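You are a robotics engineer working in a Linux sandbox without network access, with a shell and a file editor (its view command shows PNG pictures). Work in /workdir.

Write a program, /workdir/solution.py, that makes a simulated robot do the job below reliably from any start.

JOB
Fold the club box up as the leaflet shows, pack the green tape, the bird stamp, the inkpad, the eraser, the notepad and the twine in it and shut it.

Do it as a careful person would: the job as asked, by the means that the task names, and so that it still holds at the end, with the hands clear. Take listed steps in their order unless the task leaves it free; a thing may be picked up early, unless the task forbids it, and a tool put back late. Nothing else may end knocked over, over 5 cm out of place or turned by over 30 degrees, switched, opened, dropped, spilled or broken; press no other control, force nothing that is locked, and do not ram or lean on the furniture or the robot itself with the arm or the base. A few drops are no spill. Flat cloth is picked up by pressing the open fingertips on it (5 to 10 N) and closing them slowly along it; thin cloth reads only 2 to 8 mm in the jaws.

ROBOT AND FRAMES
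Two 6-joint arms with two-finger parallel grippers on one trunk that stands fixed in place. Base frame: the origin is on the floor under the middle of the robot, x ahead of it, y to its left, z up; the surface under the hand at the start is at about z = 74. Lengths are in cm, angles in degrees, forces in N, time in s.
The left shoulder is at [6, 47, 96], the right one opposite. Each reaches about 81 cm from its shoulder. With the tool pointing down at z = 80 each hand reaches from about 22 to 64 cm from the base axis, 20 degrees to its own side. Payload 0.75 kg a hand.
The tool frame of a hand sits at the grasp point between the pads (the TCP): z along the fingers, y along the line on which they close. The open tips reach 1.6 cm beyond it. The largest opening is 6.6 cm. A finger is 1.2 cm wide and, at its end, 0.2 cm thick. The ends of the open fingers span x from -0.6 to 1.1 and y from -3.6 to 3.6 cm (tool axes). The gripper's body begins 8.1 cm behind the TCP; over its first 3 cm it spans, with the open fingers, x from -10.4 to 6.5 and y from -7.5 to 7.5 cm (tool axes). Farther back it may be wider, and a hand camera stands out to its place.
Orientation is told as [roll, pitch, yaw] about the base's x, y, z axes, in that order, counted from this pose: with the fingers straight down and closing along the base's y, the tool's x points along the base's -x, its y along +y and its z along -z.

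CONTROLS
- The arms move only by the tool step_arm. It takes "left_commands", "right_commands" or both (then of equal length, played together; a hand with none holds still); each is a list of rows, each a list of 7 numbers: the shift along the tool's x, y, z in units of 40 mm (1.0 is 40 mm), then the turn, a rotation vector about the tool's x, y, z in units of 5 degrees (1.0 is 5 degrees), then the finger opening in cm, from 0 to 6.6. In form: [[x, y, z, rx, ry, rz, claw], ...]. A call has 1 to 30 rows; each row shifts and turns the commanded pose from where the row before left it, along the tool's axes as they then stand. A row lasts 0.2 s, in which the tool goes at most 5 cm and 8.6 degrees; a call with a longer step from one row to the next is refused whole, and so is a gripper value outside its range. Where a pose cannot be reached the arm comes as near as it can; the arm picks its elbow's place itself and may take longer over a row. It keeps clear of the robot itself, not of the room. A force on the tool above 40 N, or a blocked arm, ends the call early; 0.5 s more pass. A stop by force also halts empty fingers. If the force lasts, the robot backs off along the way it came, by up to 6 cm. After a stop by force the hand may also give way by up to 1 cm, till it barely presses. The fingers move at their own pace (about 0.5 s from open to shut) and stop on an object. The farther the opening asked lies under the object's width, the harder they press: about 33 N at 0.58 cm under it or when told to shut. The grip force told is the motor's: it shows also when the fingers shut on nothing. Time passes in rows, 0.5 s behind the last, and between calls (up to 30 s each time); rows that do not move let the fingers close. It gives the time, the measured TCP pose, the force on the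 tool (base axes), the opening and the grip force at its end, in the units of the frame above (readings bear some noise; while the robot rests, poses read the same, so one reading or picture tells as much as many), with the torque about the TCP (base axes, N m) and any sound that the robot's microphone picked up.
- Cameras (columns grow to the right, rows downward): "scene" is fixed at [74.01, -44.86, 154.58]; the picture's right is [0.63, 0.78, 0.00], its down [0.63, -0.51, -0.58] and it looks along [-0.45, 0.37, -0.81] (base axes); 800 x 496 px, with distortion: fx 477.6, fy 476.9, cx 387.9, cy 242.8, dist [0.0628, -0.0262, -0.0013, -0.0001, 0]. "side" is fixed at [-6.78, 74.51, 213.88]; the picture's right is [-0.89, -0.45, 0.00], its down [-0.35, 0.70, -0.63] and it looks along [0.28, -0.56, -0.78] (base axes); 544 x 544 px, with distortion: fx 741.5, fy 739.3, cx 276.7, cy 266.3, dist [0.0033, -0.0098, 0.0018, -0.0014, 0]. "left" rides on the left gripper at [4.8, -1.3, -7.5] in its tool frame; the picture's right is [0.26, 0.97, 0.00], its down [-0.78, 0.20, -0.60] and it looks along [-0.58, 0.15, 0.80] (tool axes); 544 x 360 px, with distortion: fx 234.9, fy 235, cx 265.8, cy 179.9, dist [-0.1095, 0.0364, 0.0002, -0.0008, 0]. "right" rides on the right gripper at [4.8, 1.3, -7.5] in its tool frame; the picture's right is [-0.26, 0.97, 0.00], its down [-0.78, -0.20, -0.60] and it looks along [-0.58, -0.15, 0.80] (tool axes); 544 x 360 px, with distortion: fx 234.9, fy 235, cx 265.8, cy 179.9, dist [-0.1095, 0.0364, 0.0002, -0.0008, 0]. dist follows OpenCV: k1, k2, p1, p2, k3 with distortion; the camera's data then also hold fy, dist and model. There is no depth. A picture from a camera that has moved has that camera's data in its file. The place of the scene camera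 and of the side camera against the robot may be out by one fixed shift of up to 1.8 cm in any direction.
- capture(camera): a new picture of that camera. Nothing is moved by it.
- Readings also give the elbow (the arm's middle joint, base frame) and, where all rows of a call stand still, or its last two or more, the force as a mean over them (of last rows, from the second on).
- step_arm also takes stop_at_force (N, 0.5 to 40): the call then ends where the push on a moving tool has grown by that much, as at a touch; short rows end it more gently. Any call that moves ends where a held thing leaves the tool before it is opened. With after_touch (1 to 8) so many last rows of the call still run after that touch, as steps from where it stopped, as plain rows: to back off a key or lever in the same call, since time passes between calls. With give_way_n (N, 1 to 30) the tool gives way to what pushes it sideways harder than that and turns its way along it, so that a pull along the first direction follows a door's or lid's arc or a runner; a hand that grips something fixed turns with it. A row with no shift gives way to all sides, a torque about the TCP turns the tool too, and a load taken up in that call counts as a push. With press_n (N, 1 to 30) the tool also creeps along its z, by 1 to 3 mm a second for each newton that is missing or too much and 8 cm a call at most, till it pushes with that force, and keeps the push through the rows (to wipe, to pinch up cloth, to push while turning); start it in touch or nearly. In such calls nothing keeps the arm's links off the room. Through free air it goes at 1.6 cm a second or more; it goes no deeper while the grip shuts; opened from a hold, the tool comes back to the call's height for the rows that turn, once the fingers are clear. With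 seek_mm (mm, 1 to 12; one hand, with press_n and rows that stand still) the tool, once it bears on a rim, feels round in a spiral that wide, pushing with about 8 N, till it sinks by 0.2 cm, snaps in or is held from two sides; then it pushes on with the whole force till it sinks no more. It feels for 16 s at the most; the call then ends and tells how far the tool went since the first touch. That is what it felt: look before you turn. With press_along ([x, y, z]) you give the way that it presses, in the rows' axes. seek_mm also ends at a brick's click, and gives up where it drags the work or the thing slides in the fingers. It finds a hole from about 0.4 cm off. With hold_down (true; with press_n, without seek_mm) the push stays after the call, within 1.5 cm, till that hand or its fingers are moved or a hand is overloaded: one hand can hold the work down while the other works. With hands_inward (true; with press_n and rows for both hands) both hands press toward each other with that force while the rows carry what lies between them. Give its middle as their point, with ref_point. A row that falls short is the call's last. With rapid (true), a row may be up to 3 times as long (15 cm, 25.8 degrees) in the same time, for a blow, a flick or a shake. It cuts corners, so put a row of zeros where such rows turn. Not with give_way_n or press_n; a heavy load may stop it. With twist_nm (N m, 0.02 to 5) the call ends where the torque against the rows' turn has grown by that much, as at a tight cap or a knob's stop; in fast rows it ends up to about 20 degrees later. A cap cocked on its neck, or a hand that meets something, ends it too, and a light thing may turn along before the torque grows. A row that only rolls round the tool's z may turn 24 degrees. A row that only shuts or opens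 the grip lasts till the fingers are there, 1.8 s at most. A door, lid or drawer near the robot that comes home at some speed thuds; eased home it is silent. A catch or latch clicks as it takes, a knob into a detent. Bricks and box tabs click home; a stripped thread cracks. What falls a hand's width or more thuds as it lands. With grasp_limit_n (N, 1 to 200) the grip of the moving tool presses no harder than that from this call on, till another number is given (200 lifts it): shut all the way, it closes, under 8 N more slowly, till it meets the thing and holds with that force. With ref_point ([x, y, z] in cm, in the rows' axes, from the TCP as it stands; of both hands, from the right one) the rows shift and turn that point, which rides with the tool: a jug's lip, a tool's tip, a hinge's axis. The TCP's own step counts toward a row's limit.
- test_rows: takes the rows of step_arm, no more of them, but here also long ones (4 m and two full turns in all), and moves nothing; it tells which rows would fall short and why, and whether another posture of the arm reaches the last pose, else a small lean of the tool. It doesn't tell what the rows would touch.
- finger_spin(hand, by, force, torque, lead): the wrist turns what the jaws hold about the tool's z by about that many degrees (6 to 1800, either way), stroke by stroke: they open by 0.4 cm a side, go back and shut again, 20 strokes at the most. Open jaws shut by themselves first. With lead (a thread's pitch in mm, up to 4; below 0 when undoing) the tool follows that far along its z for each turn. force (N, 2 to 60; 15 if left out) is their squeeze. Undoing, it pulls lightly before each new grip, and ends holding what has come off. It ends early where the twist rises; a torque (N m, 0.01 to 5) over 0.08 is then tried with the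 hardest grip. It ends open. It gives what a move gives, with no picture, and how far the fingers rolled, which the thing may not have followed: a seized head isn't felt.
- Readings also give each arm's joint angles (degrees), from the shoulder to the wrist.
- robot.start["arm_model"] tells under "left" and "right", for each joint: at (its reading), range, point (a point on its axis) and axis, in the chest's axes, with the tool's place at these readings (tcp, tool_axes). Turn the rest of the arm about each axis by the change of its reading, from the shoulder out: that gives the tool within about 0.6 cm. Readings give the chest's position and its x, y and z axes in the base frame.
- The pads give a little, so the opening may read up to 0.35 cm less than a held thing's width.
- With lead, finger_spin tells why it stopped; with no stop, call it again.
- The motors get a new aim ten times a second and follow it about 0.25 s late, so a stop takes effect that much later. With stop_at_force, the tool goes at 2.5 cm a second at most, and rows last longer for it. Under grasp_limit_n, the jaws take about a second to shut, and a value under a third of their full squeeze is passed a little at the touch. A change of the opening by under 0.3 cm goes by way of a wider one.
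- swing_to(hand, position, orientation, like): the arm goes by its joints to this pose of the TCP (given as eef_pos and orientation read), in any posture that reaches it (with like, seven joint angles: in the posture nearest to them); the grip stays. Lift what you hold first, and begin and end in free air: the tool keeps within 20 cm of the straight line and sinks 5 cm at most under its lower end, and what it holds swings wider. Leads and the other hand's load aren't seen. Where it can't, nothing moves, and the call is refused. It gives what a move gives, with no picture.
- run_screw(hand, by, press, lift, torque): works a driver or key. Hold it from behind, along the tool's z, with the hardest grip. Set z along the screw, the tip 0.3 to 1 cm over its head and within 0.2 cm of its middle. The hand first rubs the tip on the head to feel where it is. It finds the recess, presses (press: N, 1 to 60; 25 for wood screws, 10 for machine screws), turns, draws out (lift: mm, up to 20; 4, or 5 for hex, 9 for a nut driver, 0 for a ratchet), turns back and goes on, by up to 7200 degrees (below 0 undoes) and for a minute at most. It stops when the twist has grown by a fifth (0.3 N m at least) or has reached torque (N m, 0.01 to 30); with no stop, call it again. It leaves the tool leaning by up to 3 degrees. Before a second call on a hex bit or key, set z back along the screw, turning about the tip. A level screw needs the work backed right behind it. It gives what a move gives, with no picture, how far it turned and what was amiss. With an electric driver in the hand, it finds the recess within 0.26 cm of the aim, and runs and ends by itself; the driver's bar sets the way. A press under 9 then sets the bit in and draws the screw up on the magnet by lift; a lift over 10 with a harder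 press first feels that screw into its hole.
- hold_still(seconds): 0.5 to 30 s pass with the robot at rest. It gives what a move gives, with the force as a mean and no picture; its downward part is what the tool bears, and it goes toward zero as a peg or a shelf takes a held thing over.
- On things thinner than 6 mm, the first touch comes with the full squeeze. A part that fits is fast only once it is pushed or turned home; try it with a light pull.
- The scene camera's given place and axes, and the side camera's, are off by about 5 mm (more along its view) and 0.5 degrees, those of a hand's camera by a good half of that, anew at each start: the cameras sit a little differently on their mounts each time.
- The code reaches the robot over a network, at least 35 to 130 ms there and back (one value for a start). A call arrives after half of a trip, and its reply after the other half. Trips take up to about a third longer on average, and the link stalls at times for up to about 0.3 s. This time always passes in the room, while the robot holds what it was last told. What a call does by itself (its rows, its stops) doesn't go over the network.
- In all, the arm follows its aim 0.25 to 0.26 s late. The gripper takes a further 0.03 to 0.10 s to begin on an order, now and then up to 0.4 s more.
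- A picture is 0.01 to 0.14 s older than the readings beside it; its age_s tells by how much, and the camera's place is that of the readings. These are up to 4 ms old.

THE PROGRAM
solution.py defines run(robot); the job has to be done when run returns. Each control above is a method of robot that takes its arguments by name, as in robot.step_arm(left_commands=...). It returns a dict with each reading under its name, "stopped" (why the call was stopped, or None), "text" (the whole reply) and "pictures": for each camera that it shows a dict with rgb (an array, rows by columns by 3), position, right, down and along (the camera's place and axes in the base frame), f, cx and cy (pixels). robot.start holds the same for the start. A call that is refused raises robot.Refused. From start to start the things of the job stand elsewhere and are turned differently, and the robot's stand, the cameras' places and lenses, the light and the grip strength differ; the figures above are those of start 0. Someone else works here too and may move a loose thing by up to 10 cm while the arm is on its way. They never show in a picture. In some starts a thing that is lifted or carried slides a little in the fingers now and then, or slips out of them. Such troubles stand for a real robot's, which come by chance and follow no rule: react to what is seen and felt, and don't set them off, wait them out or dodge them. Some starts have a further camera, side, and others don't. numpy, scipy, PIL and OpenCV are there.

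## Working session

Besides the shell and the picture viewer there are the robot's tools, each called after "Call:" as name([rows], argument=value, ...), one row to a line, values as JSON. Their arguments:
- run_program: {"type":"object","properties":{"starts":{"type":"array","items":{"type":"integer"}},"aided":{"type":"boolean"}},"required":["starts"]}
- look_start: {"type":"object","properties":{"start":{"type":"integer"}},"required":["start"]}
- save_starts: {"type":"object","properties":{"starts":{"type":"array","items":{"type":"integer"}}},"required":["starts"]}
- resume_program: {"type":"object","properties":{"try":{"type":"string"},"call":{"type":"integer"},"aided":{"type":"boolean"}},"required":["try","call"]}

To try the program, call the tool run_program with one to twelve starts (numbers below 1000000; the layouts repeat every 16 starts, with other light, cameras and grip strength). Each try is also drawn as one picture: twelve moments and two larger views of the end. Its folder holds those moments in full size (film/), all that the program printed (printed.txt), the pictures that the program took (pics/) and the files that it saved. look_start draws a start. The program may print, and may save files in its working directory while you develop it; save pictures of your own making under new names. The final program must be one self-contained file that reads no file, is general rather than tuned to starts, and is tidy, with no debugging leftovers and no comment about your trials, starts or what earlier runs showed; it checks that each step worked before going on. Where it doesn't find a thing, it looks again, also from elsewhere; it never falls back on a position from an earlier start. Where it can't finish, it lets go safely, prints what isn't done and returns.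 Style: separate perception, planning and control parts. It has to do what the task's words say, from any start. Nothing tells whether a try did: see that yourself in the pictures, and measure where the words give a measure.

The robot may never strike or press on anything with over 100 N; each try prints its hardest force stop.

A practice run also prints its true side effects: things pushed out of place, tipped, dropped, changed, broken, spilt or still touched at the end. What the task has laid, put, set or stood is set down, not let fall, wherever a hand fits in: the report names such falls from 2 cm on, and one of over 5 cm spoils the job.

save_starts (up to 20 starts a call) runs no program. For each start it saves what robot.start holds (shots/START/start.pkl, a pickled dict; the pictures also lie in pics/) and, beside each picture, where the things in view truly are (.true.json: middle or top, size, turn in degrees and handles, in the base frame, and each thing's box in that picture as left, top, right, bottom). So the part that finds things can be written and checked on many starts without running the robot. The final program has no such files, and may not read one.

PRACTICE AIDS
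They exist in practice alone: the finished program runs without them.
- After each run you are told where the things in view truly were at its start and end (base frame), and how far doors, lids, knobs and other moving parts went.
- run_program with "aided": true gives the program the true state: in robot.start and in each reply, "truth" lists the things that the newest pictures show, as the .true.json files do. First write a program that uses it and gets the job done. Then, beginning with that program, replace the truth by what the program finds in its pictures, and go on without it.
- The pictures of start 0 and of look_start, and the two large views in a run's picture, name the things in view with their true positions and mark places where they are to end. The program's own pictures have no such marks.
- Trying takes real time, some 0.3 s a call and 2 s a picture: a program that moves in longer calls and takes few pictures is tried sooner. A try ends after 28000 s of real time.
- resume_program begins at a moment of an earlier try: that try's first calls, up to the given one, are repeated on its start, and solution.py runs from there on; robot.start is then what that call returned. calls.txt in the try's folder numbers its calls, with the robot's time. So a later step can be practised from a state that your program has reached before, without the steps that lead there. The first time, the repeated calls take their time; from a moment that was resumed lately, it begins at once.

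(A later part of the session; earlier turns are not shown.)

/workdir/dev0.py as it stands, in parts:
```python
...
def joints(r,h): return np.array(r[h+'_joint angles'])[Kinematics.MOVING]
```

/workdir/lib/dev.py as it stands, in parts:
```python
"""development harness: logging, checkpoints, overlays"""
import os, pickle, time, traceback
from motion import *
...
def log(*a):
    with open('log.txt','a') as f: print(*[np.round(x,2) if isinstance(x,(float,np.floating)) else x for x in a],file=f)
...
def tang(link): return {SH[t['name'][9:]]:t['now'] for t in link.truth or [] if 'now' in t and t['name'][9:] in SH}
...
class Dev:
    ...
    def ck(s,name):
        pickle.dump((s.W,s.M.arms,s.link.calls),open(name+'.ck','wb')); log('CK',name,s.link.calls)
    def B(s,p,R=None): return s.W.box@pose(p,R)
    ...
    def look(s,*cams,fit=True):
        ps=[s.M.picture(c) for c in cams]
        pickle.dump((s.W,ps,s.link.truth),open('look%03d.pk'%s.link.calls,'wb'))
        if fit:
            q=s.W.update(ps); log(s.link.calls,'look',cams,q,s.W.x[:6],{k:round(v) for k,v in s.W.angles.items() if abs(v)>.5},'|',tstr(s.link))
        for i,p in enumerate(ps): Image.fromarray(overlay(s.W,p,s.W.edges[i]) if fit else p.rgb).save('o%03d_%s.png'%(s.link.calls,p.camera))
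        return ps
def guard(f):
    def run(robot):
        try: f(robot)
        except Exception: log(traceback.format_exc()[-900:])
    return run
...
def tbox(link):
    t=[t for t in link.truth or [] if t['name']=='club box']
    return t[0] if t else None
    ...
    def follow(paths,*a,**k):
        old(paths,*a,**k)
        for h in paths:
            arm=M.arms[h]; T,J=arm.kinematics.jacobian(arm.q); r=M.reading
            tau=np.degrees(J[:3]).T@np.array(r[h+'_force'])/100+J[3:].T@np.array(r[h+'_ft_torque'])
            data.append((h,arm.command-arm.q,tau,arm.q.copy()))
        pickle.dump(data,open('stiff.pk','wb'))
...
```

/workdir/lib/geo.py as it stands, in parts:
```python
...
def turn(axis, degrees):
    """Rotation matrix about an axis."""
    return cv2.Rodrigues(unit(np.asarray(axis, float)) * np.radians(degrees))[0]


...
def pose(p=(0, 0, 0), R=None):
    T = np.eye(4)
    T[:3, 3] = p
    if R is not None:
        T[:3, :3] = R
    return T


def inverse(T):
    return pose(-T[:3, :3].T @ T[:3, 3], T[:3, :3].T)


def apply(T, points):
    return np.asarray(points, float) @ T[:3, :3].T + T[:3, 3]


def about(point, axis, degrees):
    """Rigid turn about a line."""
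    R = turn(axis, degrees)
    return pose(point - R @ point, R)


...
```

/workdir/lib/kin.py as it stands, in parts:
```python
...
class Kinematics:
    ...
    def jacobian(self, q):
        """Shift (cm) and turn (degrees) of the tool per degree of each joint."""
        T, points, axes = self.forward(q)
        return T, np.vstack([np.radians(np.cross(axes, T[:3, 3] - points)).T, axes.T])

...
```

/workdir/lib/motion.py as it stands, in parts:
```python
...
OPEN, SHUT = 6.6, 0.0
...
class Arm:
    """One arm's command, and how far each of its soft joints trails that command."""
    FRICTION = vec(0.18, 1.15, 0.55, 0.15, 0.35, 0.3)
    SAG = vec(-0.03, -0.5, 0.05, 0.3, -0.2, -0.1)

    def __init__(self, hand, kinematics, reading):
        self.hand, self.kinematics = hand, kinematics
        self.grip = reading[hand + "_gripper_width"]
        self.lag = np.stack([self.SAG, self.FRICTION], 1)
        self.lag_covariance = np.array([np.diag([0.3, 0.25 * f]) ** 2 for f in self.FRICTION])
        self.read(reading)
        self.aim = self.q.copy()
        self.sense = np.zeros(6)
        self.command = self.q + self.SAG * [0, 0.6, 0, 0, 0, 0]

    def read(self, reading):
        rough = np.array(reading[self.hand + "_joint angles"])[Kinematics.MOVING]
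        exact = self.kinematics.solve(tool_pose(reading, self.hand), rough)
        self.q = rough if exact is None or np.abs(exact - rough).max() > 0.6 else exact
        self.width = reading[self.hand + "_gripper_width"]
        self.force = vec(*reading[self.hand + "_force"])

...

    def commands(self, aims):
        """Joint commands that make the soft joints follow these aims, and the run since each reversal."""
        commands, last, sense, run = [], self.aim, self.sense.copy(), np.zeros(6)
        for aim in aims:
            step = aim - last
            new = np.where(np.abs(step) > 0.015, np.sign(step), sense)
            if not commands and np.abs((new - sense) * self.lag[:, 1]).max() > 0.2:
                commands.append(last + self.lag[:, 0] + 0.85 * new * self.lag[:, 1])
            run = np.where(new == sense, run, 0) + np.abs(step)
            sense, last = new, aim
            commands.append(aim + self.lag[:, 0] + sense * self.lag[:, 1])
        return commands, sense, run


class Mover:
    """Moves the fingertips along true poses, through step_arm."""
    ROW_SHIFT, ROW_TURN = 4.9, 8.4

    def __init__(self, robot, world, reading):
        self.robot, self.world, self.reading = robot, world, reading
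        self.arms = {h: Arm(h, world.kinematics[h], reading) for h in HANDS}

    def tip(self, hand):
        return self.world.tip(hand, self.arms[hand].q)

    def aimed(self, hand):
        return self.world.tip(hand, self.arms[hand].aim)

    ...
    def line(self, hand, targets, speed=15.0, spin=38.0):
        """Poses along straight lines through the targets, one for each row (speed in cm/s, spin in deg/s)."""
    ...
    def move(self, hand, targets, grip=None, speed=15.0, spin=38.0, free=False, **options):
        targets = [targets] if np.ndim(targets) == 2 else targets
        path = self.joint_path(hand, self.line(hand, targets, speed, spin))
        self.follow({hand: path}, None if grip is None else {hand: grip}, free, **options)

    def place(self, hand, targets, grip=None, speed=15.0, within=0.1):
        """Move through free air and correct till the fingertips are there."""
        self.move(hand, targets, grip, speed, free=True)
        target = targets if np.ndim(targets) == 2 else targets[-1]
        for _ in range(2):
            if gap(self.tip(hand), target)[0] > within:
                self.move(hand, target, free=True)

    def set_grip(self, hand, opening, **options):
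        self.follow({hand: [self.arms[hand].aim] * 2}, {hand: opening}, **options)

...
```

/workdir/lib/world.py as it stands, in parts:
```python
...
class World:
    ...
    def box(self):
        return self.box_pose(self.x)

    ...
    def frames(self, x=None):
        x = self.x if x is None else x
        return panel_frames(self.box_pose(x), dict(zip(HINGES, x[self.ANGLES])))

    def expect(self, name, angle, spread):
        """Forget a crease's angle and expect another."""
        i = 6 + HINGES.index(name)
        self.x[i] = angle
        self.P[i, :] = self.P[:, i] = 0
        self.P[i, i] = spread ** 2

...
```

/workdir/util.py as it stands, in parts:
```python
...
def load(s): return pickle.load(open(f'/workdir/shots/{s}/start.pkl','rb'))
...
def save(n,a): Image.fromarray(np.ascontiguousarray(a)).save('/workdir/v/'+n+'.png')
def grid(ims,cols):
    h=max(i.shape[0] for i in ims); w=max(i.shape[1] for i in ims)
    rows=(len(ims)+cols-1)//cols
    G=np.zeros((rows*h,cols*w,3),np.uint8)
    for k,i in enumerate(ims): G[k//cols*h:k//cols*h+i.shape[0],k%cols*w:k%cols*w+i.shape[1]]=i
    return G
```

Call:
resume_program(try="009_start0", call=22, aided=true)

```text
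start 0: the program ran to its end; ended at 87 s after 44 calls; force stops 0; side effects: none; picture: runs/010_start0/film.png
truly, at the start (base frame, cm): club box middle [39.0, -12.1, 74.1], turned -84.0 degrees; green tape middle [31.0, 9.5, 74.9], turned -33.0 degrees; club box inside top [39.2, -12.0, 74.3], turned -84.0 degrees; bird stamp middle [36.7, -41.3, 75.0], turned 105.0 degrees; inkpad middle [48.3, -32.4, 74.9], turned 150.0 degrees; eraser middle [43.7, 7.7, 74.8], turned 138.0 degrees; notepad middle [51.2, 19.7, 74.8], turned -13.0 degrees; twine middle [48.1, -43.7, 75.0], turned -168.0 degrees; club box left side middle [37.8, -0.7, 74.1], turned to 0.0 degrees (shut 90.0, open 0.0); club box left front ear middle [29.7, -1.6, 74.1], turned to -0.0 degrees (shut 90.0, open 0.0); club box right front ear middle [32.1, -24.2, 74.1], turned to -0.0 degrees (shut 90.0, open 0.0); club box right side middle [40.2, -23.4, 74.1], turned to 0.0 degrees (shut 90.0, open 0.0); club box left back ear middle [45.6, 0.1, 74.1], turned to 0.0 degrees (shut 90.0, open 0.0); club box right back ear middle [48.0, -22.6, 74.1], turned to 0.0 degrees (shut 90.0, open 0.0); club box front wall middle [31.1, -12.9, 74.1], turned to -0.0 degrees (shut 90.0, open 0.0); club box left lid wing middle [53.4, -0.2, 74.1], turned to 0.0 degrees (shut 90.0, open 0.0)
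truly, at the end (base frame, cm): club box middle [39.0, -12.1, 74.1], turned -84.0 degrees; green tape middle [31.0, 9.5, 74.9], turned -33.0 degrees; club box inside top [39.2, -12.0, 74.3], turned -84.0 degrees; bird stamp middle [36.7, -41.3, 75.0], turned 105.0 degrees; inkpad middle [48.3, -32.4, 74.9], turned 150.0 degrees; eraser middle [43.7, 7.7, 74.8], turned 138.0 degrees; notepad middle [51.2, 19.7, 74.8], turned -13.0 degrees; twine middle [48.1, -43.7, 75.0], turned -168.0 degrees; club box right side middle [40.2, -23.4, 74.1], turned to 0.0 degrees (shut 90.0, open 0.0); club box right front ear middle [32.1, -24.2, 74.1], turned to -0.0 degrees (shut 90.0, open 0.0); club box right back ear middle [48.0, -22.6, 74.1], turned to 0.0 degrees (shut 90.0, open 0.0); club box left side middle [37.8, -0.7, 74.1], turned to 0.0 degrees (shut 90.0, open 0.0); club box left front ear middle [29.7, -1.6, 74.1], turned to -0.0 degrees (shut 90.0, open 0.0); club box front wall middle [31.1, -12.9, 74.1], turned to -0.0 degrees (shut 90.0, open 0.0); club box wall top middle [28.5, -13.2, 74.1], turned to -0.0 degrees (shut 90.0, open 0.0); club box left back ear middle [45.6, 0.1, 74.1], turned to 0.0 degrees (shut 90.0, open 0.0)
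truly, parts that move: club box left side turns from 90 (shut) to 0 (open) degrees: 0 at the start, 0 to 0 on the way, 0 at the end; club box left front ear turns from 90 (shut) to 0 (open) degrees: -0 at the start, -0 to -0 on the way, -0 at the end; club box right front ear turns from 90 (shut) to 0 (open) degrees: -0 at the start, -0 to -0 on the way, -0 at the end; club box right side turns from 90 (shut) to 0 (open) degrees: 0 at the start, 0 to 0 on the way, 0 at the end; club box left back ear turns from 90 (shut) to 0 (open) degrees: 0 at the start, 0 to 0 on the way, 0 at the end; club box right back ear turns from 90 (shut) to 0 (open) degrees: 0 at the start, 0 to 0 on the way, 0 at the end; club box front wall turns from 90 (shut) to 0 (open) degrees: -0 at the start, -0 to -0 on the way, -0 at the end; club box left lid wing turns from 90 (shut) to 0 (open) degrees: 0 at the start, 0 to 0 on the way, 0 at the end
```

```bash
cd /workdir; cat runs/010*/log.txt | tail -3; cat > t9.py <<'EOF'
import pickle,glob,numpy as np,cv2
from util import *
np.set_printoptions(precision=2,suppress=True)
D=pickle.load(open(glob.glob('runs/010*/stiff.pk')[0],'rb'))
for x in D[:17]: print(x[0],x[1],x[3],x[4])
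ims=[]
for j in range(6):
    im=np.full((260,330,3),255,np.uint8); E=max(abs(x[0][j]) for x in D); Tm=max(abs(x[1][j]) for x in D)
    cv2.line(im,(165,0),(165,260),(200,200,200)); cv2.line(im,(0,130),(330,130),(200,200,200))
    for k in range(len(D)//17):
        P=np.array([(165+160*x[0][j]/E,130+125*x[1][j]/Tm) for x in D[17*k:17*k+17]]).astype(np.int32); c=[(255,0,0),(0,150,0),(0,0,255),(0,0,0)][k]
        cv2.polylines(im,[P],False,c)
    cv2.putText(im,'j%d e%.2f t%.2f'%(j,E,Tm),(4,14),0,.5,(0,0,0)); ims.append(im)
save('a',grid(ims,3))
EOF
python3 t9.py
```

```text
    raise Trouble(str(reply["stopped"] or short[0]))
motion.Trouble: right hand out of reach, approached as far as the arm can

[ 0.18  0.29  0.73 -0.32 -0.58  0.05] [-0.31 -1.5  -1.32 -0.04 -0.16  0.06] [2.2, 0.2, 3.8] [ -3.96 -20.     0.14]
[ 0.1   0.4   0.66 -0.15 -0.66 -0.08] [-0.05 -3.67 -1.3   0.06  0.49  0.05] [-0.7, -0.3, 11.9] [ -4.   -20.    -0.01]
[ 0.1   0.71  0.67 -0.15 -0.98  0.02] [-0.29 -5.16 -1.12  0.01  1.13  0.07] [-2.5, -1.8, 18.0] [ -3.99 -20.    -0.02]
[ 0.12  1.03  0.67 -0.15 -1.3   0.05] [-0.44 -7.04 -1.44 -0.05  1.56  0.07] [-3.6, -2.8, 24.6] [ -3.98 -20.01  -0.02]
[ 0.    1.28  0.16 -0.09 -0.94 -0.12] [-0.09 -6.17  0.62  0.08  2.25  0.04] [-8.7, -4.1, 24.2] [ -3.98 -20.01  -0.02]
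[-0.1   1.44 -0.2  -0.15 -0.84 -0.18] [ 0.39 -4.13  3.08  0.17  2.93 -0.  ] [-13.4, -4.9, 20.4] [ -3.98 -20.    -0.02]
[ 0.12  1.03  0.67 -0.15 -1.3   0.04] [-0.13 -6.8  -1.63 -0.01  1.34  0.01] [-3.2, -1.8, 23.3] [ -3.98 -20.01  -0.02]
[ 0.24  0.93  0.91 -0.2  -1.21  0.3 ] [-0.45 -6.86 -2.43 -0.13  0.86  0.  ] [-0.9, -1.8, 22.1] [ -3.98 -20.01  -0.02]
[ 0.33  0.91  0.99 -0.14 -0.87  0.33] [-1.21 -7.52 -3.54 -0.31  0.4   0.06] [2.0, -2.7, 22.7] [ -3.98 -20.01  -0.01]
[ 0.1   1.31  0.13 -0.14 -0.41  0.1 ] [-0.41 -4.86  1.2  -0.09  2.02 -0.  ] [-8.5, -5.2, 19.9] [ -3.98 -20.    -0.01]
[ 0.37  1.33  0.08 -0.02 -0.5   0.28] [-1.11 -4.96  1.21 -0.26  2.04  0.04] [-7.9, -7.0, 20.2] [ -3.98 -20.    -0.01]
[ 0.65  1.35  0.05  0.09 -0.61  0.47] [-1.85 -4.88  1.98 -0.59  2.49  0.  ] [-8.8, -9.9, 21.2] [ -3.98 -20.    -0.01]
[ 0.04  1.2   0.35  0.08 -0.77 -0.14] [-0.23 -5.73  0.27 -0.1   1.83 -0.02] [-7.2, -4.1, 21.8] [ -3.98 -20.    -0.01]
[-0.21  1.11  0.55 -0.15 -0.94 -0.19] [ 0.04 -6.2  -1.73  0.    0.97 -0.01] [-2.7, -1.1, 20.6] [ -3.98 -20.    -0.01]
[-0.45  1.05  0.64 -0.31 -0.94 -0.3 ] [ 0.95 -5.72 -1.61  0.36  0.91  0.02] [-3.5, 1.5, 19.1] [ -3.99 -20.01  -0.02]
[ 0.18  1.18  0.38 -0.31 -0.8   0.32] [-0.16 -6.22 -1.37  0.03  1.09  0.05] [-3.6, -2.0, 21.0] [ -3.98 -20.01  -0.02]
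[-0.11  0.44 -0.16  0.32 -0.44 -1.05] [ 0.69 -0.55  1.39 -0.21  1.21 -0.02] [-4.3, 0.0, 4.7] [ -3.94 -20.03   0.1 ]
```

View /workdir/v/a.png

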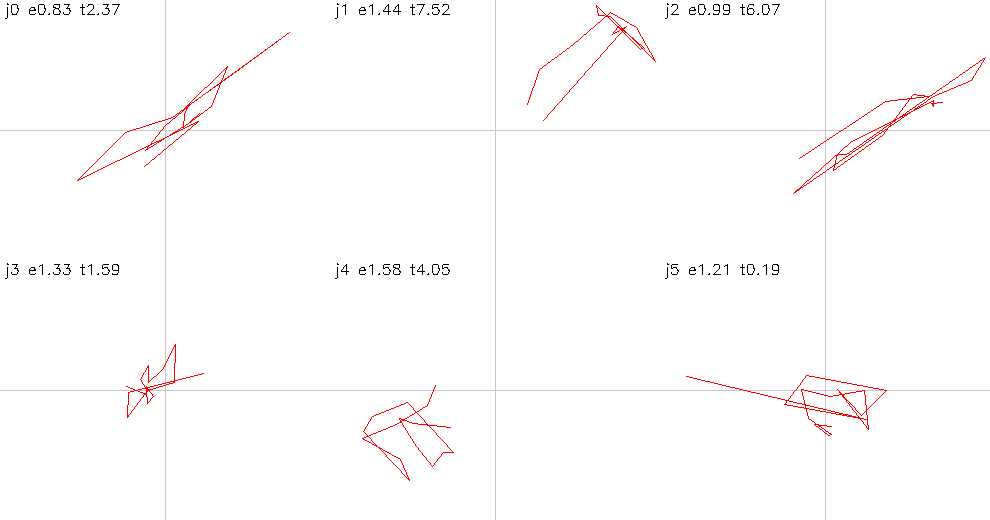

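```bash
cd /workdir; python3 - <<'EOF'
s=open('lib/motion.py').read()
s=s.replace('''    SAG = vec(-0.03, -0.5, 0.05, 0.3, -0.2, -0.1)
''','''    SAG = vec(-0.03, -0.5, 0.05, 0.3, -0.2, -0.1)
    STIFFNESS = vec(270, 530, 480, 140, 160, 30)      # N cm per degree
    push = load = None
''')
old=s[s.index("    def commands(self, aims):"):s.index("class Mover:")]
new='''    def commands(self, aims):
        """Joint commands that make the soft joints follow these aims, and the run since each reversal."""
        commands, sense, run = [], self.sense.copy(), np.zeros(6)
        last = self.aim + (0 if self.load is None else self.load)
        for aim in aims:
            self.load = np.zeros(6)
            if self.push is not None:
                self.load = np.degrees(self.kinematics.jacobian(aim)[1][:3]).T @ self.push / self.STIFFNESS
            aim = aim + self.load
            step = aim - last
            new = np.where(np.abs(step) > 0.015, np.sign(step), sense)
            if not commands and np.abs((new - sense) * self.lag[:, 1]).max() > 0.2:
                commands.append(last + self.lag[:, 0] + 0.85 * new * self.lag[:, 1])
            run = np.where(new == sense, run, 0) + np.abs(step)
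            sense, last = new, aim
            commands.append(aim + self.lag[:, 0] + sense * self.lag[:, 1])
        return commands, sense, run


'''
s=s.replace(old,new)
s=s.replace('''    def set_grip(self''','''    def press(self, hand, force, **options):
        """Push with this force from now on, through the give of the joints."""
        self.arms[hand].push = force
        self.follow({hand: [self.arms[hand].aim]}, **options)

    def set_grip(self''')
open('lib/motion.py','w').write(s)
EOF
cat > solution.py <<'EOF'
import sys; sys.path[:0]=['/workdir/lib']
from dev import *
@guard
def run(robot):
    d=Dev(robot,'009_start0/a'); M=d.M; B=d.B; W=d.W; arm=M.arms['right']
    def st(tag,h='right'):
        a=M.arms[h]; T=inverse(W.box)@M.tip(h); w=a.width; t=tbox(d.link)
        log('  ',tag,'A',apply(T,[0,w/2,0])[1:],'B',apply(T,[0,-w/2,0])[1:],'w',w,'g',M.reading[h+'_grip_force'],'F',(inverse(W.box)[:3,:3]@a.force),tang(d.link).get('side-'),t['centre'],t['yaw'])
    def sync():
        t=tbox(d.link); W.x[:2]=t['centre'][:2]; W.x[5]=t['yaw']+90
    def P(phi,w,ay,dz=0): return B([0,ay,.15+dz],turn(-X,phi)@TOOL_DOWN)@pose([0,-w/2,0])
    M.place('right',P(-2,6.6,-7.4,.8))
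    M.move('right',P(-2,6.6,-7.4),speed=2); st('down')
    M.press('right',vec(0,0,-18)); st('press')
    M.follow({'right':[arm.aim]*6},{'right':SHUT},grasp_limit_n=6); st('squeeze')
    w=arm.width; ay=apply(inverse(W.box)@M.tip('right'),[0,w/2,0])[1]
    for phi in(2,6,11,17,23,29):
        M.move('right',P(phi,arm.width,ay),spin=12); st(phi)
    M.set_grip('right',OPEN,grasp_limit_n=200); st('open')
    M.press('right',None)
    M.move('right',P(20,6.6,ay,3),free=True); st('off')
    if tang(d.link)['side-']<5: return
    d.ck('a')
    def G(th,r=2.2): return W.box@about(vec(0,-9.15,.075),-X,th-90)@pose([0,-9.15,.075+r],TOOL_DOWN)
    for goal in(60,90,110,125,140):
        sync(); a=max(48,tang(d.link)['side-'])
        M.place('right',[G(a,6.5)],3.8); M.move('right',G(a,2.6),speed=5); st('in')
        M.set_grip('right',SHUT); st('shut')
        M.move('right',[G(t,2.6) for t in np.linspace(a,goal,8)[1:]]); st(goal)
        M.move('right',[G(t,2.6) for t in np.linspace(goal,goal-18,3)[1:]]); st('back')
        M.set_grip('right',3.0); st('rel')
        M.move('right',G(max(48,goal-25),7),free=True); st('out')
        d.link.hold_still(seconds=8); st('8s')
    d.ck('b'); d.look('right','scene',fit=False)
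EOF
```

```text
(no output)
```

Call:
resume_program(try="009_start0", call=22, aided=true)

```text
start 0: the program ran to its end; ended at 50 s after 13 calls; force stops 1, the hardest at 40 N; side effects: none; picture: runs/011_start0/film.png
truly, at the start (base frame, cm): club box middle [39.0, -12.1, 74.1], turned -84.0 degrees; green tape middle [31.0, 9.5, 74.9], turned -33.0 degrees; club box inside top [39.2, -12.0, 74.3], turned -84.0 degrees; bird stamp middle [36.7, -41.3, 75.0], turned 105.0 degrees; inkpad middle [48.3, -32.4, 74.9], turned 150.0 degrees; eraser middle [43.7, 7.7, 74.8], turned 138.0 degrees; notepad middle [51.2, 19.7, 74.8], turned -13.0 degrees; twine middle [48.1, -43.7, 75.0], turned -168.0 degrees; club box left side middle [37.8, -0.7, 74.1], turned to 0.0 degrees (shut 90.0, open 0.0); club box left front ear middle [29.7, -1.6, 74.1], turned to -0.0 degrees (shut 90.0, open 0.0); club box right front ear middle [32.1, -24.2, 74.1], turned to -0.0 degrees (shut 90.0, open 0.0); club box right side middle [40.2, -23.4, 74.1], turned to 0.0 degrees (shut 90.0, open 0.0); club box left back ear middle [45.6, 0.1, 74.1], turned to 0.0 degrees (shut 90.0, open 0.0); club box right back ear middle [48.0, -22.6, 74.1], turned to 0.0 degrees (shut 90.0, open 0.0); club box front wall middle [31.1, -12.9, 74.1], turned to -0.0 degrees (shut 90.0, open 0.0); club box left lid wing middle [53.4, -0.2, 74.1], turned to 0.0 degrees (shut 90.0, open 0.0)
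truly, at the end (base frame, cm): club box middle [39.7, -10.6, 74.2], turned -84.0 degrees; green tape middle [31.0, 9.5, 74.9], turned -33.0 degrees; club box inside top [39.9, -10.6, 74.3], turned -84.0 degrees; bird stamp middle [36.7, -41.3, 75.0], turned 105.0 degrees; inkpad middle [48.3, -32.4, 74.9], turned 150.0 degrees; eraser middle [43.7, 7.7, 74.8], turned 138.0 degrees; notepad middle [51.2, 19.7, 74.8], turned -13.0 degrees; twine middle [48.1, -43.7, 75.0], turned -168.0 degrees; club box right side middle [41.0, -22.0, 74.2], turned to 0.9 degrees (shut 90.0, open 0.0); club box right back ear middle [48.8, -21.1, 74.2], turned to 0.8 degrees (shut 90.0, open 0.0); club box right front ear middle [32.8, -22.9, 74.2], turned to 0.4 degrees (shut 90.0, open 0.0); club box back wall middle [47.6, -9.8, 74.2], turned to 0.2 degrees (shut 90.0, open 0.0); club box front wall middle [31.8, -11.5, 74.2], turned to 0.6 degrees (shut 90.0, open 0.0); club box wall top middle [29.3, -11.8, 74.2], turned to -0.1 degrees (shut 90.0, open 0.0); club box right lid wing middle [56.3, -19.2, 74.2], turned to 0.4 degrees (shut 90.0, open 0.0); club box inner wall middle [26.7, -12.1, 74.2], turned to -0.0 degrees (shut 90.0, open 0.0)
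truly, parts that move: club box left side turns from 90 (shut) to 0 (open) degrees: 0 at the start, 0 to 0 on the way, 0 at the end; club box left front ear turns from 90 (shut) to 0 (open) degrees: -0 at the start, -0 to -0 on the way, -0 at the end; club box right front ear turns from 90 (shut) to 0 (open) degrees: -0 at the start, -0 to 0.4 on the way, 0.4 at the end; club box right side turns from 90 (shut) to 0 (open) degrees: 0 at the start, 0 to 10.8 on the way, 0.9 at the end; club box left back ear turns from 90 (shut) to 0 (open) degrees: 0 at the start, 0 to 0 on the way, 0 at the end; club box right back ear turns from 90 (shut) to 0 (open) degrees: 0 at the start, 0 to 0.8 on the way, 0.8 at the end; club box front wall turns from 90 (shut) to 0 (open) degrees: -0 at the start, -0 to 0.6 on the way, 0.6 at the end; club box left lid wing turns from 90 (shut) to 0 (open) degrees: 0 at the start, 0 to 0 on the way, 0 at the end
```

```bash
cd /workdir; cat runs/011*/log.txt | cut -c1-130
```

```text
   down A [-7.39  0.26] B [-13.97   0.03] w 6.59 g 0.1 F [-6.24 -2.85  4.6 ] 0.0 [39.0, -12.1, 74.1] -84.0
   press A [-7.38  0.23] B [-13.97  -0.03] w 6.59 g 0.0 F [ 6.38  2.23 22.6 ] 0.1 [39.1, -12.0, 74.1] -84.0
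   squeeze A [-7.48  0.24] B [-13.63  -0.01] w 6.16 g 5.2 F [ 5.49  4.24 19.7 ] 0.1 [39.0, -12.1, 74.1] -84.0
   2 A [-7.48  0.24] B [-13.6   0.4] w 6.12 g 4.0 F [-3.73 -2.92 16.9 ] 5.6 [39.0, -12.1, 74.1] -84.0
   6 A [-7.45  0.25] B [-13.51   0.84] w 6.08 g 6.1 F [-3.85 -4.01 15.9 ] 10.8 [39.0, -12.1, 74.1] -84.0
   11 A [-7.65  0.26] B [-12.56   1.16] w 5.0 g 0.2 F [-0.96  0.41 13.8 ] 0.2 [39.0, -12.3, 74.1] -84.0
   17 A [-8.15  0.27] B [-10.92   1.07] w 2.88 g 0.1 F [-3.14 -1.17 14.4 ] 0.2 [38.9, -12.8, 74.1] -84.0
   23 A [-8.84  0.27] B [-8.84  0.27] w 0.0 g 8.8 F [-4.01 -3.59 13.7 ] 0.3 [38.9, -13.5, 74.1] -84.0
   29 A [-8.36  0.25] B [-8.36  0.25] w 0.0 g 8.2 F [-11.59 -14.24  26.8 ] 0.4 [39.1, -13.0, 74.1] -84.0
.py", line 63, in run
    try: f(robot)
         ~^^^^^^^
  File "solution.py", line 19, in run
    M.set_grip('right',OPEN,grasp_limit_n=200); st('open')
    ~~~~~~~~~~^^^^^^^^^^^^^^^^^^^^^^^^^^^^^^^^
  File "/workdir/lib/motion.py", line 170, in set_grip
    self.follow({hand: [self.arms[hand].aim] * 2}, {hand: opening}, **options)
    ~~~~~~~~~~~^^^^^^^^^^^^^^^^^^^^^^^^^^^^^^^^^^^^^^^^^^^^^^^^^^^^^^^^^^^^^^^
  File "/workdir/lib/motion.py", line 118, in follow
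    self._call({h: r[first:first + 30] for h, r in rows.items()}, options)
    ~~~~~~~~~~^^^^^^^^^^^^^^^^^^^^^^^^^^^^^^^^^^^^^^^^^^^^^^^^^^^^^^^^^^^^
  File "/workdir/lib/motion.py", line 149, in _call
    raise Trouble(str(reply["stopped"] or short[0]))
motion.Trouble: stopped in row 1 (right hand): the force on the tool passed its limit at 40 N (the readings are from after the sto
```

```bash
cd /workdir; python3 - <<'EOF'
s=open('solution.py').read()
a=s.index("    M.place('right',P(-2"); b=s.index("    if tang(d.link)['side-']<5")
s=s[:a]+'''    for S,N,ay0 in((9,22,-7.4),(12,25,-7.4),(15,27,-7.4)):
        sync(); log('---',S,N)
        M.place('right',P(-2,6.6,ay0,.8),OPEN)
        M.move('right',P(-2,6.6,ay0),speed=2)
        M.press('right',vec(0,0,-N))
        M.follow({'right':[arm.aim]*6},{'right':SHUT},grasp_limit_n=S); st('squeeze')
        w=arm.width; ay=apply(inverse(W.box)@M.tip('right'),[0,w/2,0])[1]
        for phi in(2,5,7,9,11,14,17,21,25,29):
            M.move('right',P(phi,arm.width,ay),spin=12); st(phi)
            if tang(d.link)['side-']<2: break
        arm.push=None
        M.move('right',P(phi,arm.width,ay,.5),OPEN,grasp_limit_n=200)
        M.move('right',P(phi,6.6,ay,3),free=True); st('off')
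        if tang(d.link)['side-']>5: break
'''+s[b:]
open('solution.py','w').write(s)
EOF
```

```text
(no output)
```

Call:
resume_program(try="009_start0", call=22, aided=true)

```text
start 0: the program ran to its end; ended at 52 s after 17 calls; force stops 1, the hardest at 46 N; side effects: none; picture: runs/012_start0/film.png
truly, at the start (base frame, cm): club box middle [39.0, -12.1, 74.1], turned -84.0 degrees; green tape middle [31.0, 9.5, 74.9], turned -33.0 degrees; club box inside top [39.2, -12.0, 74.3], turned -84.0 degrees; bird stamp middle [36.7, -41.3, 75.0], turned 105.0 degrees; inkpad middle [48.3, -32.4, 74.9], turned 150.0 degrees; eraser middle [43.7, 7.7, 74.8], turned 138.0 degrees; notepad middle [51.2, 19.7, 74.8], turned -13.0 degrees; twine middle [48.1, -43.7, 75.0], turned -168.0 degrees; club box left side middle [37.8, -0.7, 74.1], turned to 0.0 degrees (shut 90.0, open 0.0); club box left front ear middle [29.7, -1.6, 74.1], turned to -0.0 degrees (shut 90.0, open 0.0); club box right front ear middle [32.1, -24.2, 74.1], turned to -0.0 degrees (shut 90.0, open 0.0); club box right side middle [40.2, -23.4, 74.1], turned to 0.0 degrees (shut 90.0, open 0.0); club box left back ear middle [45.6, 0.1, 74.1], turned to 0.0 degrees (shut 90.0, open 0.0); club box right back ear middle [48.0, -22.6, 74.1], turned to 0.0 degrees (shut 90.0, open 0.0); club box front wall middle [31.1, -12.9, 74.1], turned to -0.0 degrees (shut 90.0, open 0.0); club box left lid wing middle [53.4, -0.2, 74.1], turned to 0.0 degrees (shut 90.0, open 0.0)
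truly, at the end (base frame, cm): club box middle [39.4, -10.9, 74.1], turned -84.0 degrees; green tape middle [31.0, 9.5, 74.9], turned -33.0 degrees; club box inside top [39.6, -10.9, 74.3], turned -84.0 degrees; bird stamp middle [36.7, -41.3, 75.0], turned 105.0 degrees; inkpad middle [48.3, -32.4, 74.9], turned 150.0 degrees; eraser middle [43.7, 7.7, 74.8], turned 138.0 degrees; notepad middle [51.2, 19.7, 74.8], turned -13.0 degrees; twine middle [48.1, -43.7, 75.0], turned -168.0 degrees; club box right side middle [40.5, -22.3, 74.5], turned to 7.8 degrees (shut 90.0, open 0.0); club box right back ear middle [48.3, -21.5, 74.5], turned to 0.4 degrees (shut 90.0, open 0.0); club box right front ear middle [32.4, -23.1, 74.5], turned to 0.3 degrees (shut 90.0, open 0.0); club box back wall middle [47.3, -10.1, 74.2], turned to 0.2 degrees (shut 90.0, open 0.0); club box front wall middle [31.5, -11.7, 74.2], turned to 0.8 degrees (shut 90.0, open 0.0); club box wall top middle [28.9, -12.0, 74.2], turned to -0.0 degrees (shut 90.0, open 0.0); club box right lid wing middle [55.9, -19.7, 74.2], turned to 0.3 degrees (shut 90.0, open 0.0); club box inner wall middle [26.4, -12.2, 74.2], turned to -0.0 degrees (shut 90.0, open 0.0)
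truly, parts that move: club box left side turns from 90 (shut) to 0 (open) degrees: 0 at the start, 0 to 0 on the way, 0 at the end; club box left front ear turns from 90 (shut) to 0 (open) degrees: -0 at the start, -0 to -0 on the way, -0 at the end; club box right front ear turns from 90 (shut) to 0 (open) degrees: -0 at the start, -0 to 0.3 on the way, 0.3 at the end; club box right side turns from 90 (shut) to 0 (open) degrees: 0 at the start, 0 to 26 on the way, 7.8 at the end; club box left back ear turns from 90 (shut) to 0 (open) degrees: 0 at the start, 0 to 0 on the way, 0 at the end; club box right back ear turns from 90 (shut) to 0 (open) degrees: 0 at the start, 0 to 0.4 on the way, 0.4 at the end; club box front wall turns from 90 (shut) to 0 (open) degrees: -0 at the start, -0 to 0.8 on the way, 0.8 at the end; club box left lid wing turns from 90 (shut) to 0 (open) degrees: 0 at the start, 0 to 0 on the way, 0 at the end
```

```bash
cd /workdir; cat runs/012*/log.txt | cut -c1-130
```

```text
--- 9 22
   squeeze A [-7.63  0.24] B [-13.81  -0.02] w 6.19 g 6.4 F [ 2.18 -1.24 23.9 ] 0.1 [39.0, -12.3, 74.1] -84.0
   2 A [-7.6   0.25] B [-13.76   0.42] w 6.16 g 9.6 F [-1.32 -2.98 20.4 ] 5.7 [39.0, -12.3, 74.1] -84.0
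   5 A [-7.6   0.25] B [-13.74   0.69] w 6.16 g 8.9 F [-4.01 -3.7  19.7 ] 9.2 [39.0, -12.3, 74.1] -84.0
   7 A [-7.62  0.24] B [-13.71   0.9 ] w 6.12 g 8.5 F [-4.67 -6.15 20.3 ] 12.0 [39.0, -12.3, 74.1] -84.0
   9 A [-7.62  0.26] B [-13.67   1.14] w 6.12 g 7.5 F [-4.68 -4.34 19.8 ] 14.9 [39.0, -12.3, 74.1] -84.0
   11 A [-7.6   0.26] B [-13.59   1.32] w 6.08 g 7.0 F [-3.62 -5.75 19.5 ] 17.5 [39.0, -12.3, 74.1] -84.0
   14 A [-7.62  0.26] B [-13.51   1.62] w 6.05 g 5.2 F [-3.75 -5.04 18.7 ] 21.5 [39.0, -12.3, 74.1] -84.0
   17 A [-7.63  0.28] B [-13.37   1.96] w 5.98 g 8.3 F [-4.1  -6.51 21.3 ] 26.0 [39.0, -12.3, 74.1] -84.0
   21 A [-7.82  0.29] B [-12.01   1.8 ] w 4.46 g 0.0 F [ 0.01  1.   17.1 ] 7.4 [38.9, -12.5, 74.1] -84.0
   25 A [-8.21  0.29] B [-10.45   1.29] w 2.45 g 0.1 F [-2.56 -2.35 17.2 ] 7.4 [38.8, -12.9, 74.1] -84.0
   29 A [-8.67  0.25] B [-8.67  0.25] w 0.0 g 0.1 F [-5.67 -5.14 19.4 ] 7.4 [38.8, -13.5, 74.1] -84.0
)
         ~^^^^^^^
  File "solution.py", line 23, in run
    M.move('right',P(phi,arm.width,ay,.5),OPEN,grasp_limit_n=200)
    ~~~~~~^^^^^^^^^^^^^^^^^^^^^^^^^^^^^^^^^^^^^^^^^^^^^^^^^^^^^^^
  File "/workdir/lib/motion.py", line 154, in move
    self.follow({hand: path}, None if grip is None else {hand: grip}, free, **options)
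    ~~~~~~~~~~~^^^^^^^^^^^^^^^^^^^^^^^^^^^^^^^^^^^^^^^^^^^^^^^^^^^^^^^^^^^^^^^^^^^^^^^
  File "/workdir/lib/motion.py", line 118, in follow
    self._call({h: r[first:first + 30] for h, r in rows.items()}, options)
    ~~~~~~~~~~^^^^^^^^^^^^^^^^^^^^^^^^^^^^^^^^^^^^^^^^^^^^^^^^^^^^^^^^^^^^
  File "/workdir/lib/motion.py", line 149, in _call
    raise Trouble(str(reply["stopped"] or short[0]))
motion.Trouble: stopped in row 2 (right hand): the force on the tool passed its limit at 46 N (the readings are from after the sto
```

```bash
cd /workdir; cat > lib/ex.py <<'EOF'
"""experimental primitives (aided)"""
from dev import *
def hinge_frame(W,name,along=0.):
    """origin on the crease, x outward in the flat panel, z the parent's normal, y=z x x; folding turns about -y"""
    parent,point,axis,_=PANELS[name]; axis=np.array(axis,float); out=np.cross(Z,axis)
    return W.frames()[parent]@pose(vec(*point,CARD/2)+np.abs(axis)*along,np.stack([out,np.cross(Z,out),Z],1))
def nat(hand,lean,az=None):
    az=(-60 if hand=='left' else 45) if az is None else az
    return aim(lean,az,az)
class Ex(Dev):
    def sync(s):
        t=tbox(s.link)
        if t:
            s.W.x[:2]=t['centre'][:2]
            if abs(s.W.x[5]-t['yaw']-90)>.7: s.W.x[5]=t['yaw']+90
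        for k,v in tang(s.link).items(): s.W.expect(k,v,1)
    def st(s,h,tag='',only=None):
        a=s.M.arms[h]; Bi=inverse(s.W.box); t=tbox(s.link); A=tang(s.link)
        log(s.link.calls,tag,h[0],(Bi@s.M.tip(h))[:3,3],'F',(Bi[:3,:3]@a.force).round(0),'w',a.width,'|',t and t['centre'],t and t['yaw'],' '.join('%s=%.1f'%(k,v) for k,v in A.items() if (k in only if only else abs(v)>1.5)))
    def pin(s,h,p,R,force=15,grip=OPEN,up=6):
        M=s.M; p=vec(*p,.15)
        M.place(h,[s.B(p+up*Z,R),s.B(p+.8*Z,R)],grip); M.move(h,s.B(p+.05*Z,R),speed=3); M.press(h,vec(0,0,-force))
    def unpin(s,h,up=7):
        M=s.M; M.arms[h].push=None; M.move(h,pose([0,0,up])@M.aimed(h),free=True)
    def pinch_lift(s,h,name,along,width,S=11,N=22,top=17):
        M=s.M; arm=M.arms[h]; H=hinge_frame(s.W,name,along)
        flip=(H[:3,0]@s.W.box[:3,1])>0
        R0=turn(Z,-90 if flip else 90)@TOOL_DOWN; sg=-1 if flip else 1
        def P(phi,w,u,dz=0): return H@pose([u,0,.075+dz],turn(-Y,phi)@R0)@pose([0,-sg*w/2,0])
        u=width+.35-6.6
        M.place(h,[P(-2,6.6,u,5),P(-2,6.6,u,.8)],OPEN); M.move(h,P(-2,6.6,u),speed=3); M.press(h,vec(0,0,-N))
        M.follow({h:[arm.aim]*5},{h:SHUT},grasp_limit_n=S); w=arm.width
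        u=apply(inverse(H)@M.tip(h),[0,sg*w/2,0])[0]
        M.move(h,[P(a,w-.15*(a/17)**2,u) for a in np.linspace(0,top,8)],spin=12); s.st(h,'lifted',[name])
        arm.push=None; M.move(h,P(top,w,u,.7),OPEN,grasp_limit_n=200); M.move(h,P(0,6.6,u,5),free=True); s.st(h,'rest',[name])
EOF
cat > solution.py <<'EOF'
import sys; sys.path[:0]=['/workdir/lib']
from ex import *
@guard
def run(robot):
    d=Ex(robot,'009_start0/a'); M=d.M; B=d.B; W=d.W
    d.pinch_lift('right','side+',0,4.53); d.sync()
    d.pinch_lift('right','side-',0,4.53); d.sync()
    M.place('right',B([0,-17,6],aim(45,90,0)),3)
    d.pin('left',(0,1),nat('left',30)); d.st('left','pin'); d.sync(); d.ck('a')
    H=hinge_frame(W,'side-'); R=aim(45,90,0); w=3.
    def F(r,a): return pose(apply(H,[r*np.cos(np.radians(a)),0,r*np.sin(np.radians(a))]),W.box[:3,:3]@R)@pose([0,w/2,0])
    M.place('right',F(5.6,8),w); M.move('right',[F(5.3,1.5),F(4.2,2)],speed=3); d.st('right','under',['side-'])
    a0=2
    for goal in(45,70,90,110,125,140):
        M.move('right',[F(4.0,a) for a in np.arange(a0,goal+1,8.)[1:].tolist()+[goal]],speed=4); d.st('right',goal,['side-'])
        a0=max(goal-50,5); M.move('right',[F(4.0,a) for a in np.linspace(goal,a0,6)[1:]],speed=5); d.st('right','  back',['side-'])
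        if goal in(90,140): d.link.hold_still(seconds=15); d.st('right','  15s',['side-'])
    M.move('right',F(8,50),free=True); d.ck('b'); d.look('right','scene',fit=False)
EOF
```

```text
(no output)
```

Call:
resume_program(try="009_start0", call=22, aided=true)

```text
start 0: the program ran to its end; ended at 31 s after 2 calls; force stops 0; side effects: none; picture: runs/013_start0/film.png
truly, at the start (base frame, cm): club box middle [39.0, -12.1, 74.1], turned -84.0 degrees; green tape middle [31.0, 9.5, 74.9], turned -33.0 degrees; club box inside top [39.2, -12.0, 74.3], turned -84.0 degrees; bird stamp middle [36.7, -41.3, 75.0], turned 105.0 degrees; inkpad middle [48.3, -32.4, 74.9], turned 150.0 degrees; eraser middle [43.7, 7.7, 74.8], turned 138.0 degrees; notepad middle [51.2, 19.7, 74.8], turned -13.0 degrees; twine middle [48.1, -43.7, 75.0], turned -168.0 degrees; club box left side middle [37.8, -0.7, 74.1], turned to 0.0 degrees (shut 90.0, open 0.0); club box left front ear middle [29.7, -1.6, 74.1], turned to -0.0 degrees (shut 90.0, open 0.0); club box right front ear middle [32.1, -24.2, 74.1], turned to -0.0 degrees (shut 90.0, open 0.0); club box right side middle [40.2, -23.4, 74.1], turned to 0.0 degrees (shut 90.0, open 0.0); club box left back ear middle [45.6, 0.1, 74.1], turned to 0.0 degrees (shut 90.0, open 0.0); club box right back ear middle [48.0, -22.6, 74.1], turned to 0.0 degrees (shut 90.0, open 0.0); club box front wall middle [31.1, -12.9, 74.1], turned to -0.0 degrees (shut 90.0, open 0.0); club box left lid wing middle [53.4, -0.2, 74.1], turned to 0.0 degrees (shut 90.0, open 0.0)
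truly, at the end (base frame, cm): club box middle [39.0, -12.1, 74.1], turned -84.0 degrees; green tape middle [31.0, 9.5, 74.9], turned -33.0 degrees; club box inside top [39.2, -12.0, 74.3], turned -84.0 degrees; bird stamp middle [36.7, -41.3, 75.0], turned 105.0 degrees; inkpad middle [48.3, -32.4, 74.9], turned 150.0 degrees; eraser middle [43.7, 7.7, 74.8], turned 138.0 degrees; notepad middle [51.2, 19.7, 74.8], turned -13.0 degrees; twine middle [48.1, -43.7, 75.0], turned -168.0 degrees; club box left side middle [37.8, -0.7, 74.1], turned to -0.0 degrees (shut 90.0, open 0.0); club box left back ear middle [45.6, 0.1, 74.1], turned to 0.0 degrees (shut 90.0, open 0.0); club box left front ear middle [29.7, -1.6, 74.1], turned to 0.0 degrees (shut 90.0, open 0.0); club box back wall middle [46.9, -11.2, 74.1], turned to -0.0 degrees (shut 90.0, open 0.0); club box front wall middle [31.1, -12.9, 74.1], turned to 0.0 degrees (shut 90.0, open 0.0); club box wall top middle [28.5, -13.2, 74.1], turned to 0.0 degrees (shut 90.0, open 0.0); club box left lid wing middle [53.4, -0.2, 74.1], turned to 0.0 degrees (shut 90.0, open 0.0); club box inner wall middle [26.0, -13.4, 74.1], turned to 0.0 degrees (shut 90.0, open 0.0)
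truly, parts that move: club box left side turns from 90 (shut) to 0 (open) degrees: 0 at the start, 0 to 0 on the way, -0 at the end; club box left front ear turns from 90 (shut) to 0 (open) degrees: -0 at the start, -0 to -0 on the way, 0 at the end; club box right front ear turns from 90 (shut) to 0 (open) degrees: -0 at the start, -0 to -0 on the way, -0 at the end; club box right side turns from 90 (shut) to 0 (open) degrees: 0 at the start, 0 to 0 on the way, 0 at the end; club box left back ear turns from 90 (shut) to 0 (open) degrees: 0 at the start, 0 to 0 on the way, 0 at the end; club box right back ear turns from 90 (shut) to 0 (open) degrees: 0 at the start, 0 to 0 on the way, 0 at the end; club box front wall turns from 90 (shut) to 0 (open) degrees: -0 at the start, -0 to -0 on the way, 0 at the end; club box left lid wing turns from 90 (shut) to 0 (open) degrees: 0 at the start, 0 to 0 on the way, 0 at the end
```

```bash
cd /workdir; cat runs/013*/log.txt | cut -c1-130
```

```text
_lift
    M.place(h,[P(-2,6.6,u,5),P(-2,6.6,u,.8)],OPEN); M.move(h,P(-2,6.6,u),speed=3); M.press(h,vec(0,0,-N))
    ~~~~~~~^^^^^^^^^^^^^^^^^^^^^^^^^^^^^^^^^^^^^^^
  File "/workdir/lib/motion.py", line 162, in place
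    self.move(hand, target, free=True)
    ~~~~~~~~~^^^^^^^^^^^^^^^^^^^^^^^^^
  File "/workdir/lib/motion.py", line 154, in move
    self.follow({hand: path}, None if grip is None else {hand: grip}, free, **options)
    ~~~~~~~~~~~^^^^^^^^^^^^^^^^^^^^^^^^^^^^^^^^^^^^^^^^^^^^^^^^^^^^^^^^^^^^^^^^^^^^^^^
  File "/workdir/lib/motion.py", line 118, in follow
    self._call({h: r[first:first + 30] for h, r in rows.items()}, options)
    ~~~~~~~~~~^^^^^^^^^^^^^^^^^^^^^^^^^^^^^^^^^^^^^^^^^^^^^^^^^^^^^^^^^^^^
  File "/workdir/lib/motion.py", line 149, in _call
    raise Trouble(str(reply["stopped"] or short[0]))
motion.Trouble: right hand out of reach, approached as far as the arm can
```

```bash
cd /workdir; cat >> lib/ex.py <<'EOF'
    def park(s,h):
        s.M.move(h,pose([34,24,88],nat('left',15)) if h=='left' else pose([36,-40,88],nat('right',10)),OPEN,free=True)
EOF
sed -i "s/    d.pinch_lift('right','side+'/    d.park('left'); d.pinch_lift('right','side+'/" solution.py; sed -i 's/traceback.format_exc()\[-900:\]/"ERR",[(f.name,f.lineno) for f in traceback.extract_tb(sys.exc_info()[2])],traceback.format_exc().strip().split("\\n")[-1][:300]/; s/^import os,/import sys, os,/' lib/dev.py; tail -3 lib/dev.py
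```

```text
            data.append((h,arm.command-arm.q,tau,arm.q.copy()))
        pickle.dump(data,open('stiff.pk','wb'))
    M.follow=follow
```

Call:
resume_program(try="009_start0", call=22, aided=true)

```text
start 0: the program ran to its end; ended at 142 s after 45 calls; force stops 0; side effects: club box is still touched; picture: runs/014_start0/film.png
truly, at the start (base frame, cm): club box middle [39.0, -12.1, 74.1], turned -84.0 degrees; green tape middle [31.0, 9.5, 74.9], turned -33.0 degrees; club box inside top [39.2, -12.0, 74.3], turned -84.0 degrees; bird stamp middle [36.7, -41.3, 75.0], turned 105.0 degrees; inkpad middle [48.3, -32.4, 74.9], turned 150.0 degrees; eraser middle [43.7, 7.7, 74.8], turned 138.0 degrees; notepad middle [51.2, 19.7, 74.8], turned -13.0 degrees; twine middle [48.1, -43.7, 75.0], turned -168.0 degrees; club box left side middle [37.8, -0.7, 74.1], turned to 0.0 degrees (shut 90.0, open 0.0); club box left front ear middle [29.7, -1.6, 74.1], turned to -0.0 degrees (shut 90.0, open 0.0); club box right front ear middle [32.1, -24.2, 74.1], turned to -0.0 degrees (shut 90.0, open 0.0); club box right side middle [40.2, -23.4, 74.1], turned to 0.0 degrees (shut 90.0, open 0.0); club box left back ear middle [45.6, 0.1, 74.1], turned to 0.0 degrees (shut 90.0, open 0.0); club box right back ear middle [48.0, -22.6, 74.1], turned to 0.0 degrees (shut 90.0, open 0.0); club box front wall middle [31.1, -12.9, 74.1], turned to -0.0 degrees (shut 90.0, open 0.0); club box left lid wing middle [53.4, -0.2, 74.1], turned to 0.0 degrees (shut 90.0, open 0.0)
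truly, at the end (base frame, cm): club box middle [38.8, -12.6, 74.1], turned -83.0 degrees; green tape middle [31.0, 9.5, 74.9], turned -33.0 degrees; club box inside top [38.9, -12.6, 74.3], turned -83.0 degrees; bird stamp middle [36.7, -41.3, 75.0], turned 105.0 degrees; inkpad middle [48.3, -32.4, 74.9], turned 150.0 degrees; eraser middle [43.7, 7.7, 74.8], turned 138.0 degrees; notepad middle [51.2, 19.7, 74.8], turned -13.0 degrees; twine middle [48.1, -43.7, 75.0], turned -168.0 degrees; club box front wall middle [30.9, -13.5, 74.2], turned to 0.1 degrees (shut 90.0, open 0.0); club box right side middle [39.9, -22.4, 76.3], turned to 69.6 degrees (shut 90.0, open 0.0); club box back wall middle [46.6, -11.6, 74.1], turned to 0.1 degrees (shut 90.0, open 0.0); club box left side middle [37.4, -1.2, 74.2], turned to 0.8 degrees (shut 90.0, open 0.0); club box wall top middle [28.3, -13.8, 74.2], turned to -0.0 degrees (shut 90.0, open 0.0); club box right back ear middle [47.7, -21.5, 76.2], turned to -1.1 degrees (shut 90.0, open 0.0); club box right front ear middle [31.8, -23.5, 76.2], turned to -1.1 degrees (shut 90.0, open 0.0); club box left front ear middle [29.3, -2.2, 74.2], turned to -0.0 degrees (shut 90.0, open 0.0)
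truly, parts that move: club box left side turns from 90 (shut) to 0 (open) degrees: 0 at the start, 0 to 0.9 on the way, 0.8 at the end; club box left front ear turns from 90 (shut) to 0 (open) degrees: -0 at the start, -0 to -0 on the way, -0 at the end; club box right front ear turns from 90 (shut) to 0 (open) degrees: -0 at the start, -2 to 0.1 on the way, -1.1 at the end; club box right side turns from 90 (shut) to 0 (open) degrees: 0 at the start, 0 to 135.8 on the way, 69.6 at the end; club box left back ear turns from 90 (shut) to 0 (open) degrees: 0 at the start, 0 to 0.1 on the way, 0.1 at the end; club box right back ear turns from 90 (shut) to 0 (open) degrees: 0 at the start, -1.9 to 0.1 on the way, -1.1 at the end; club box front wall turns from 90 (shut) to 0 (open) degrees: -0 at the start, -0 to 0.2 on the way, 0.1 at the end; club box left lid wing turns from 90 (shut) to 0 (open) degrees: 0 at the start, 0 to 0.2 on the way, 0.2 at the end
```

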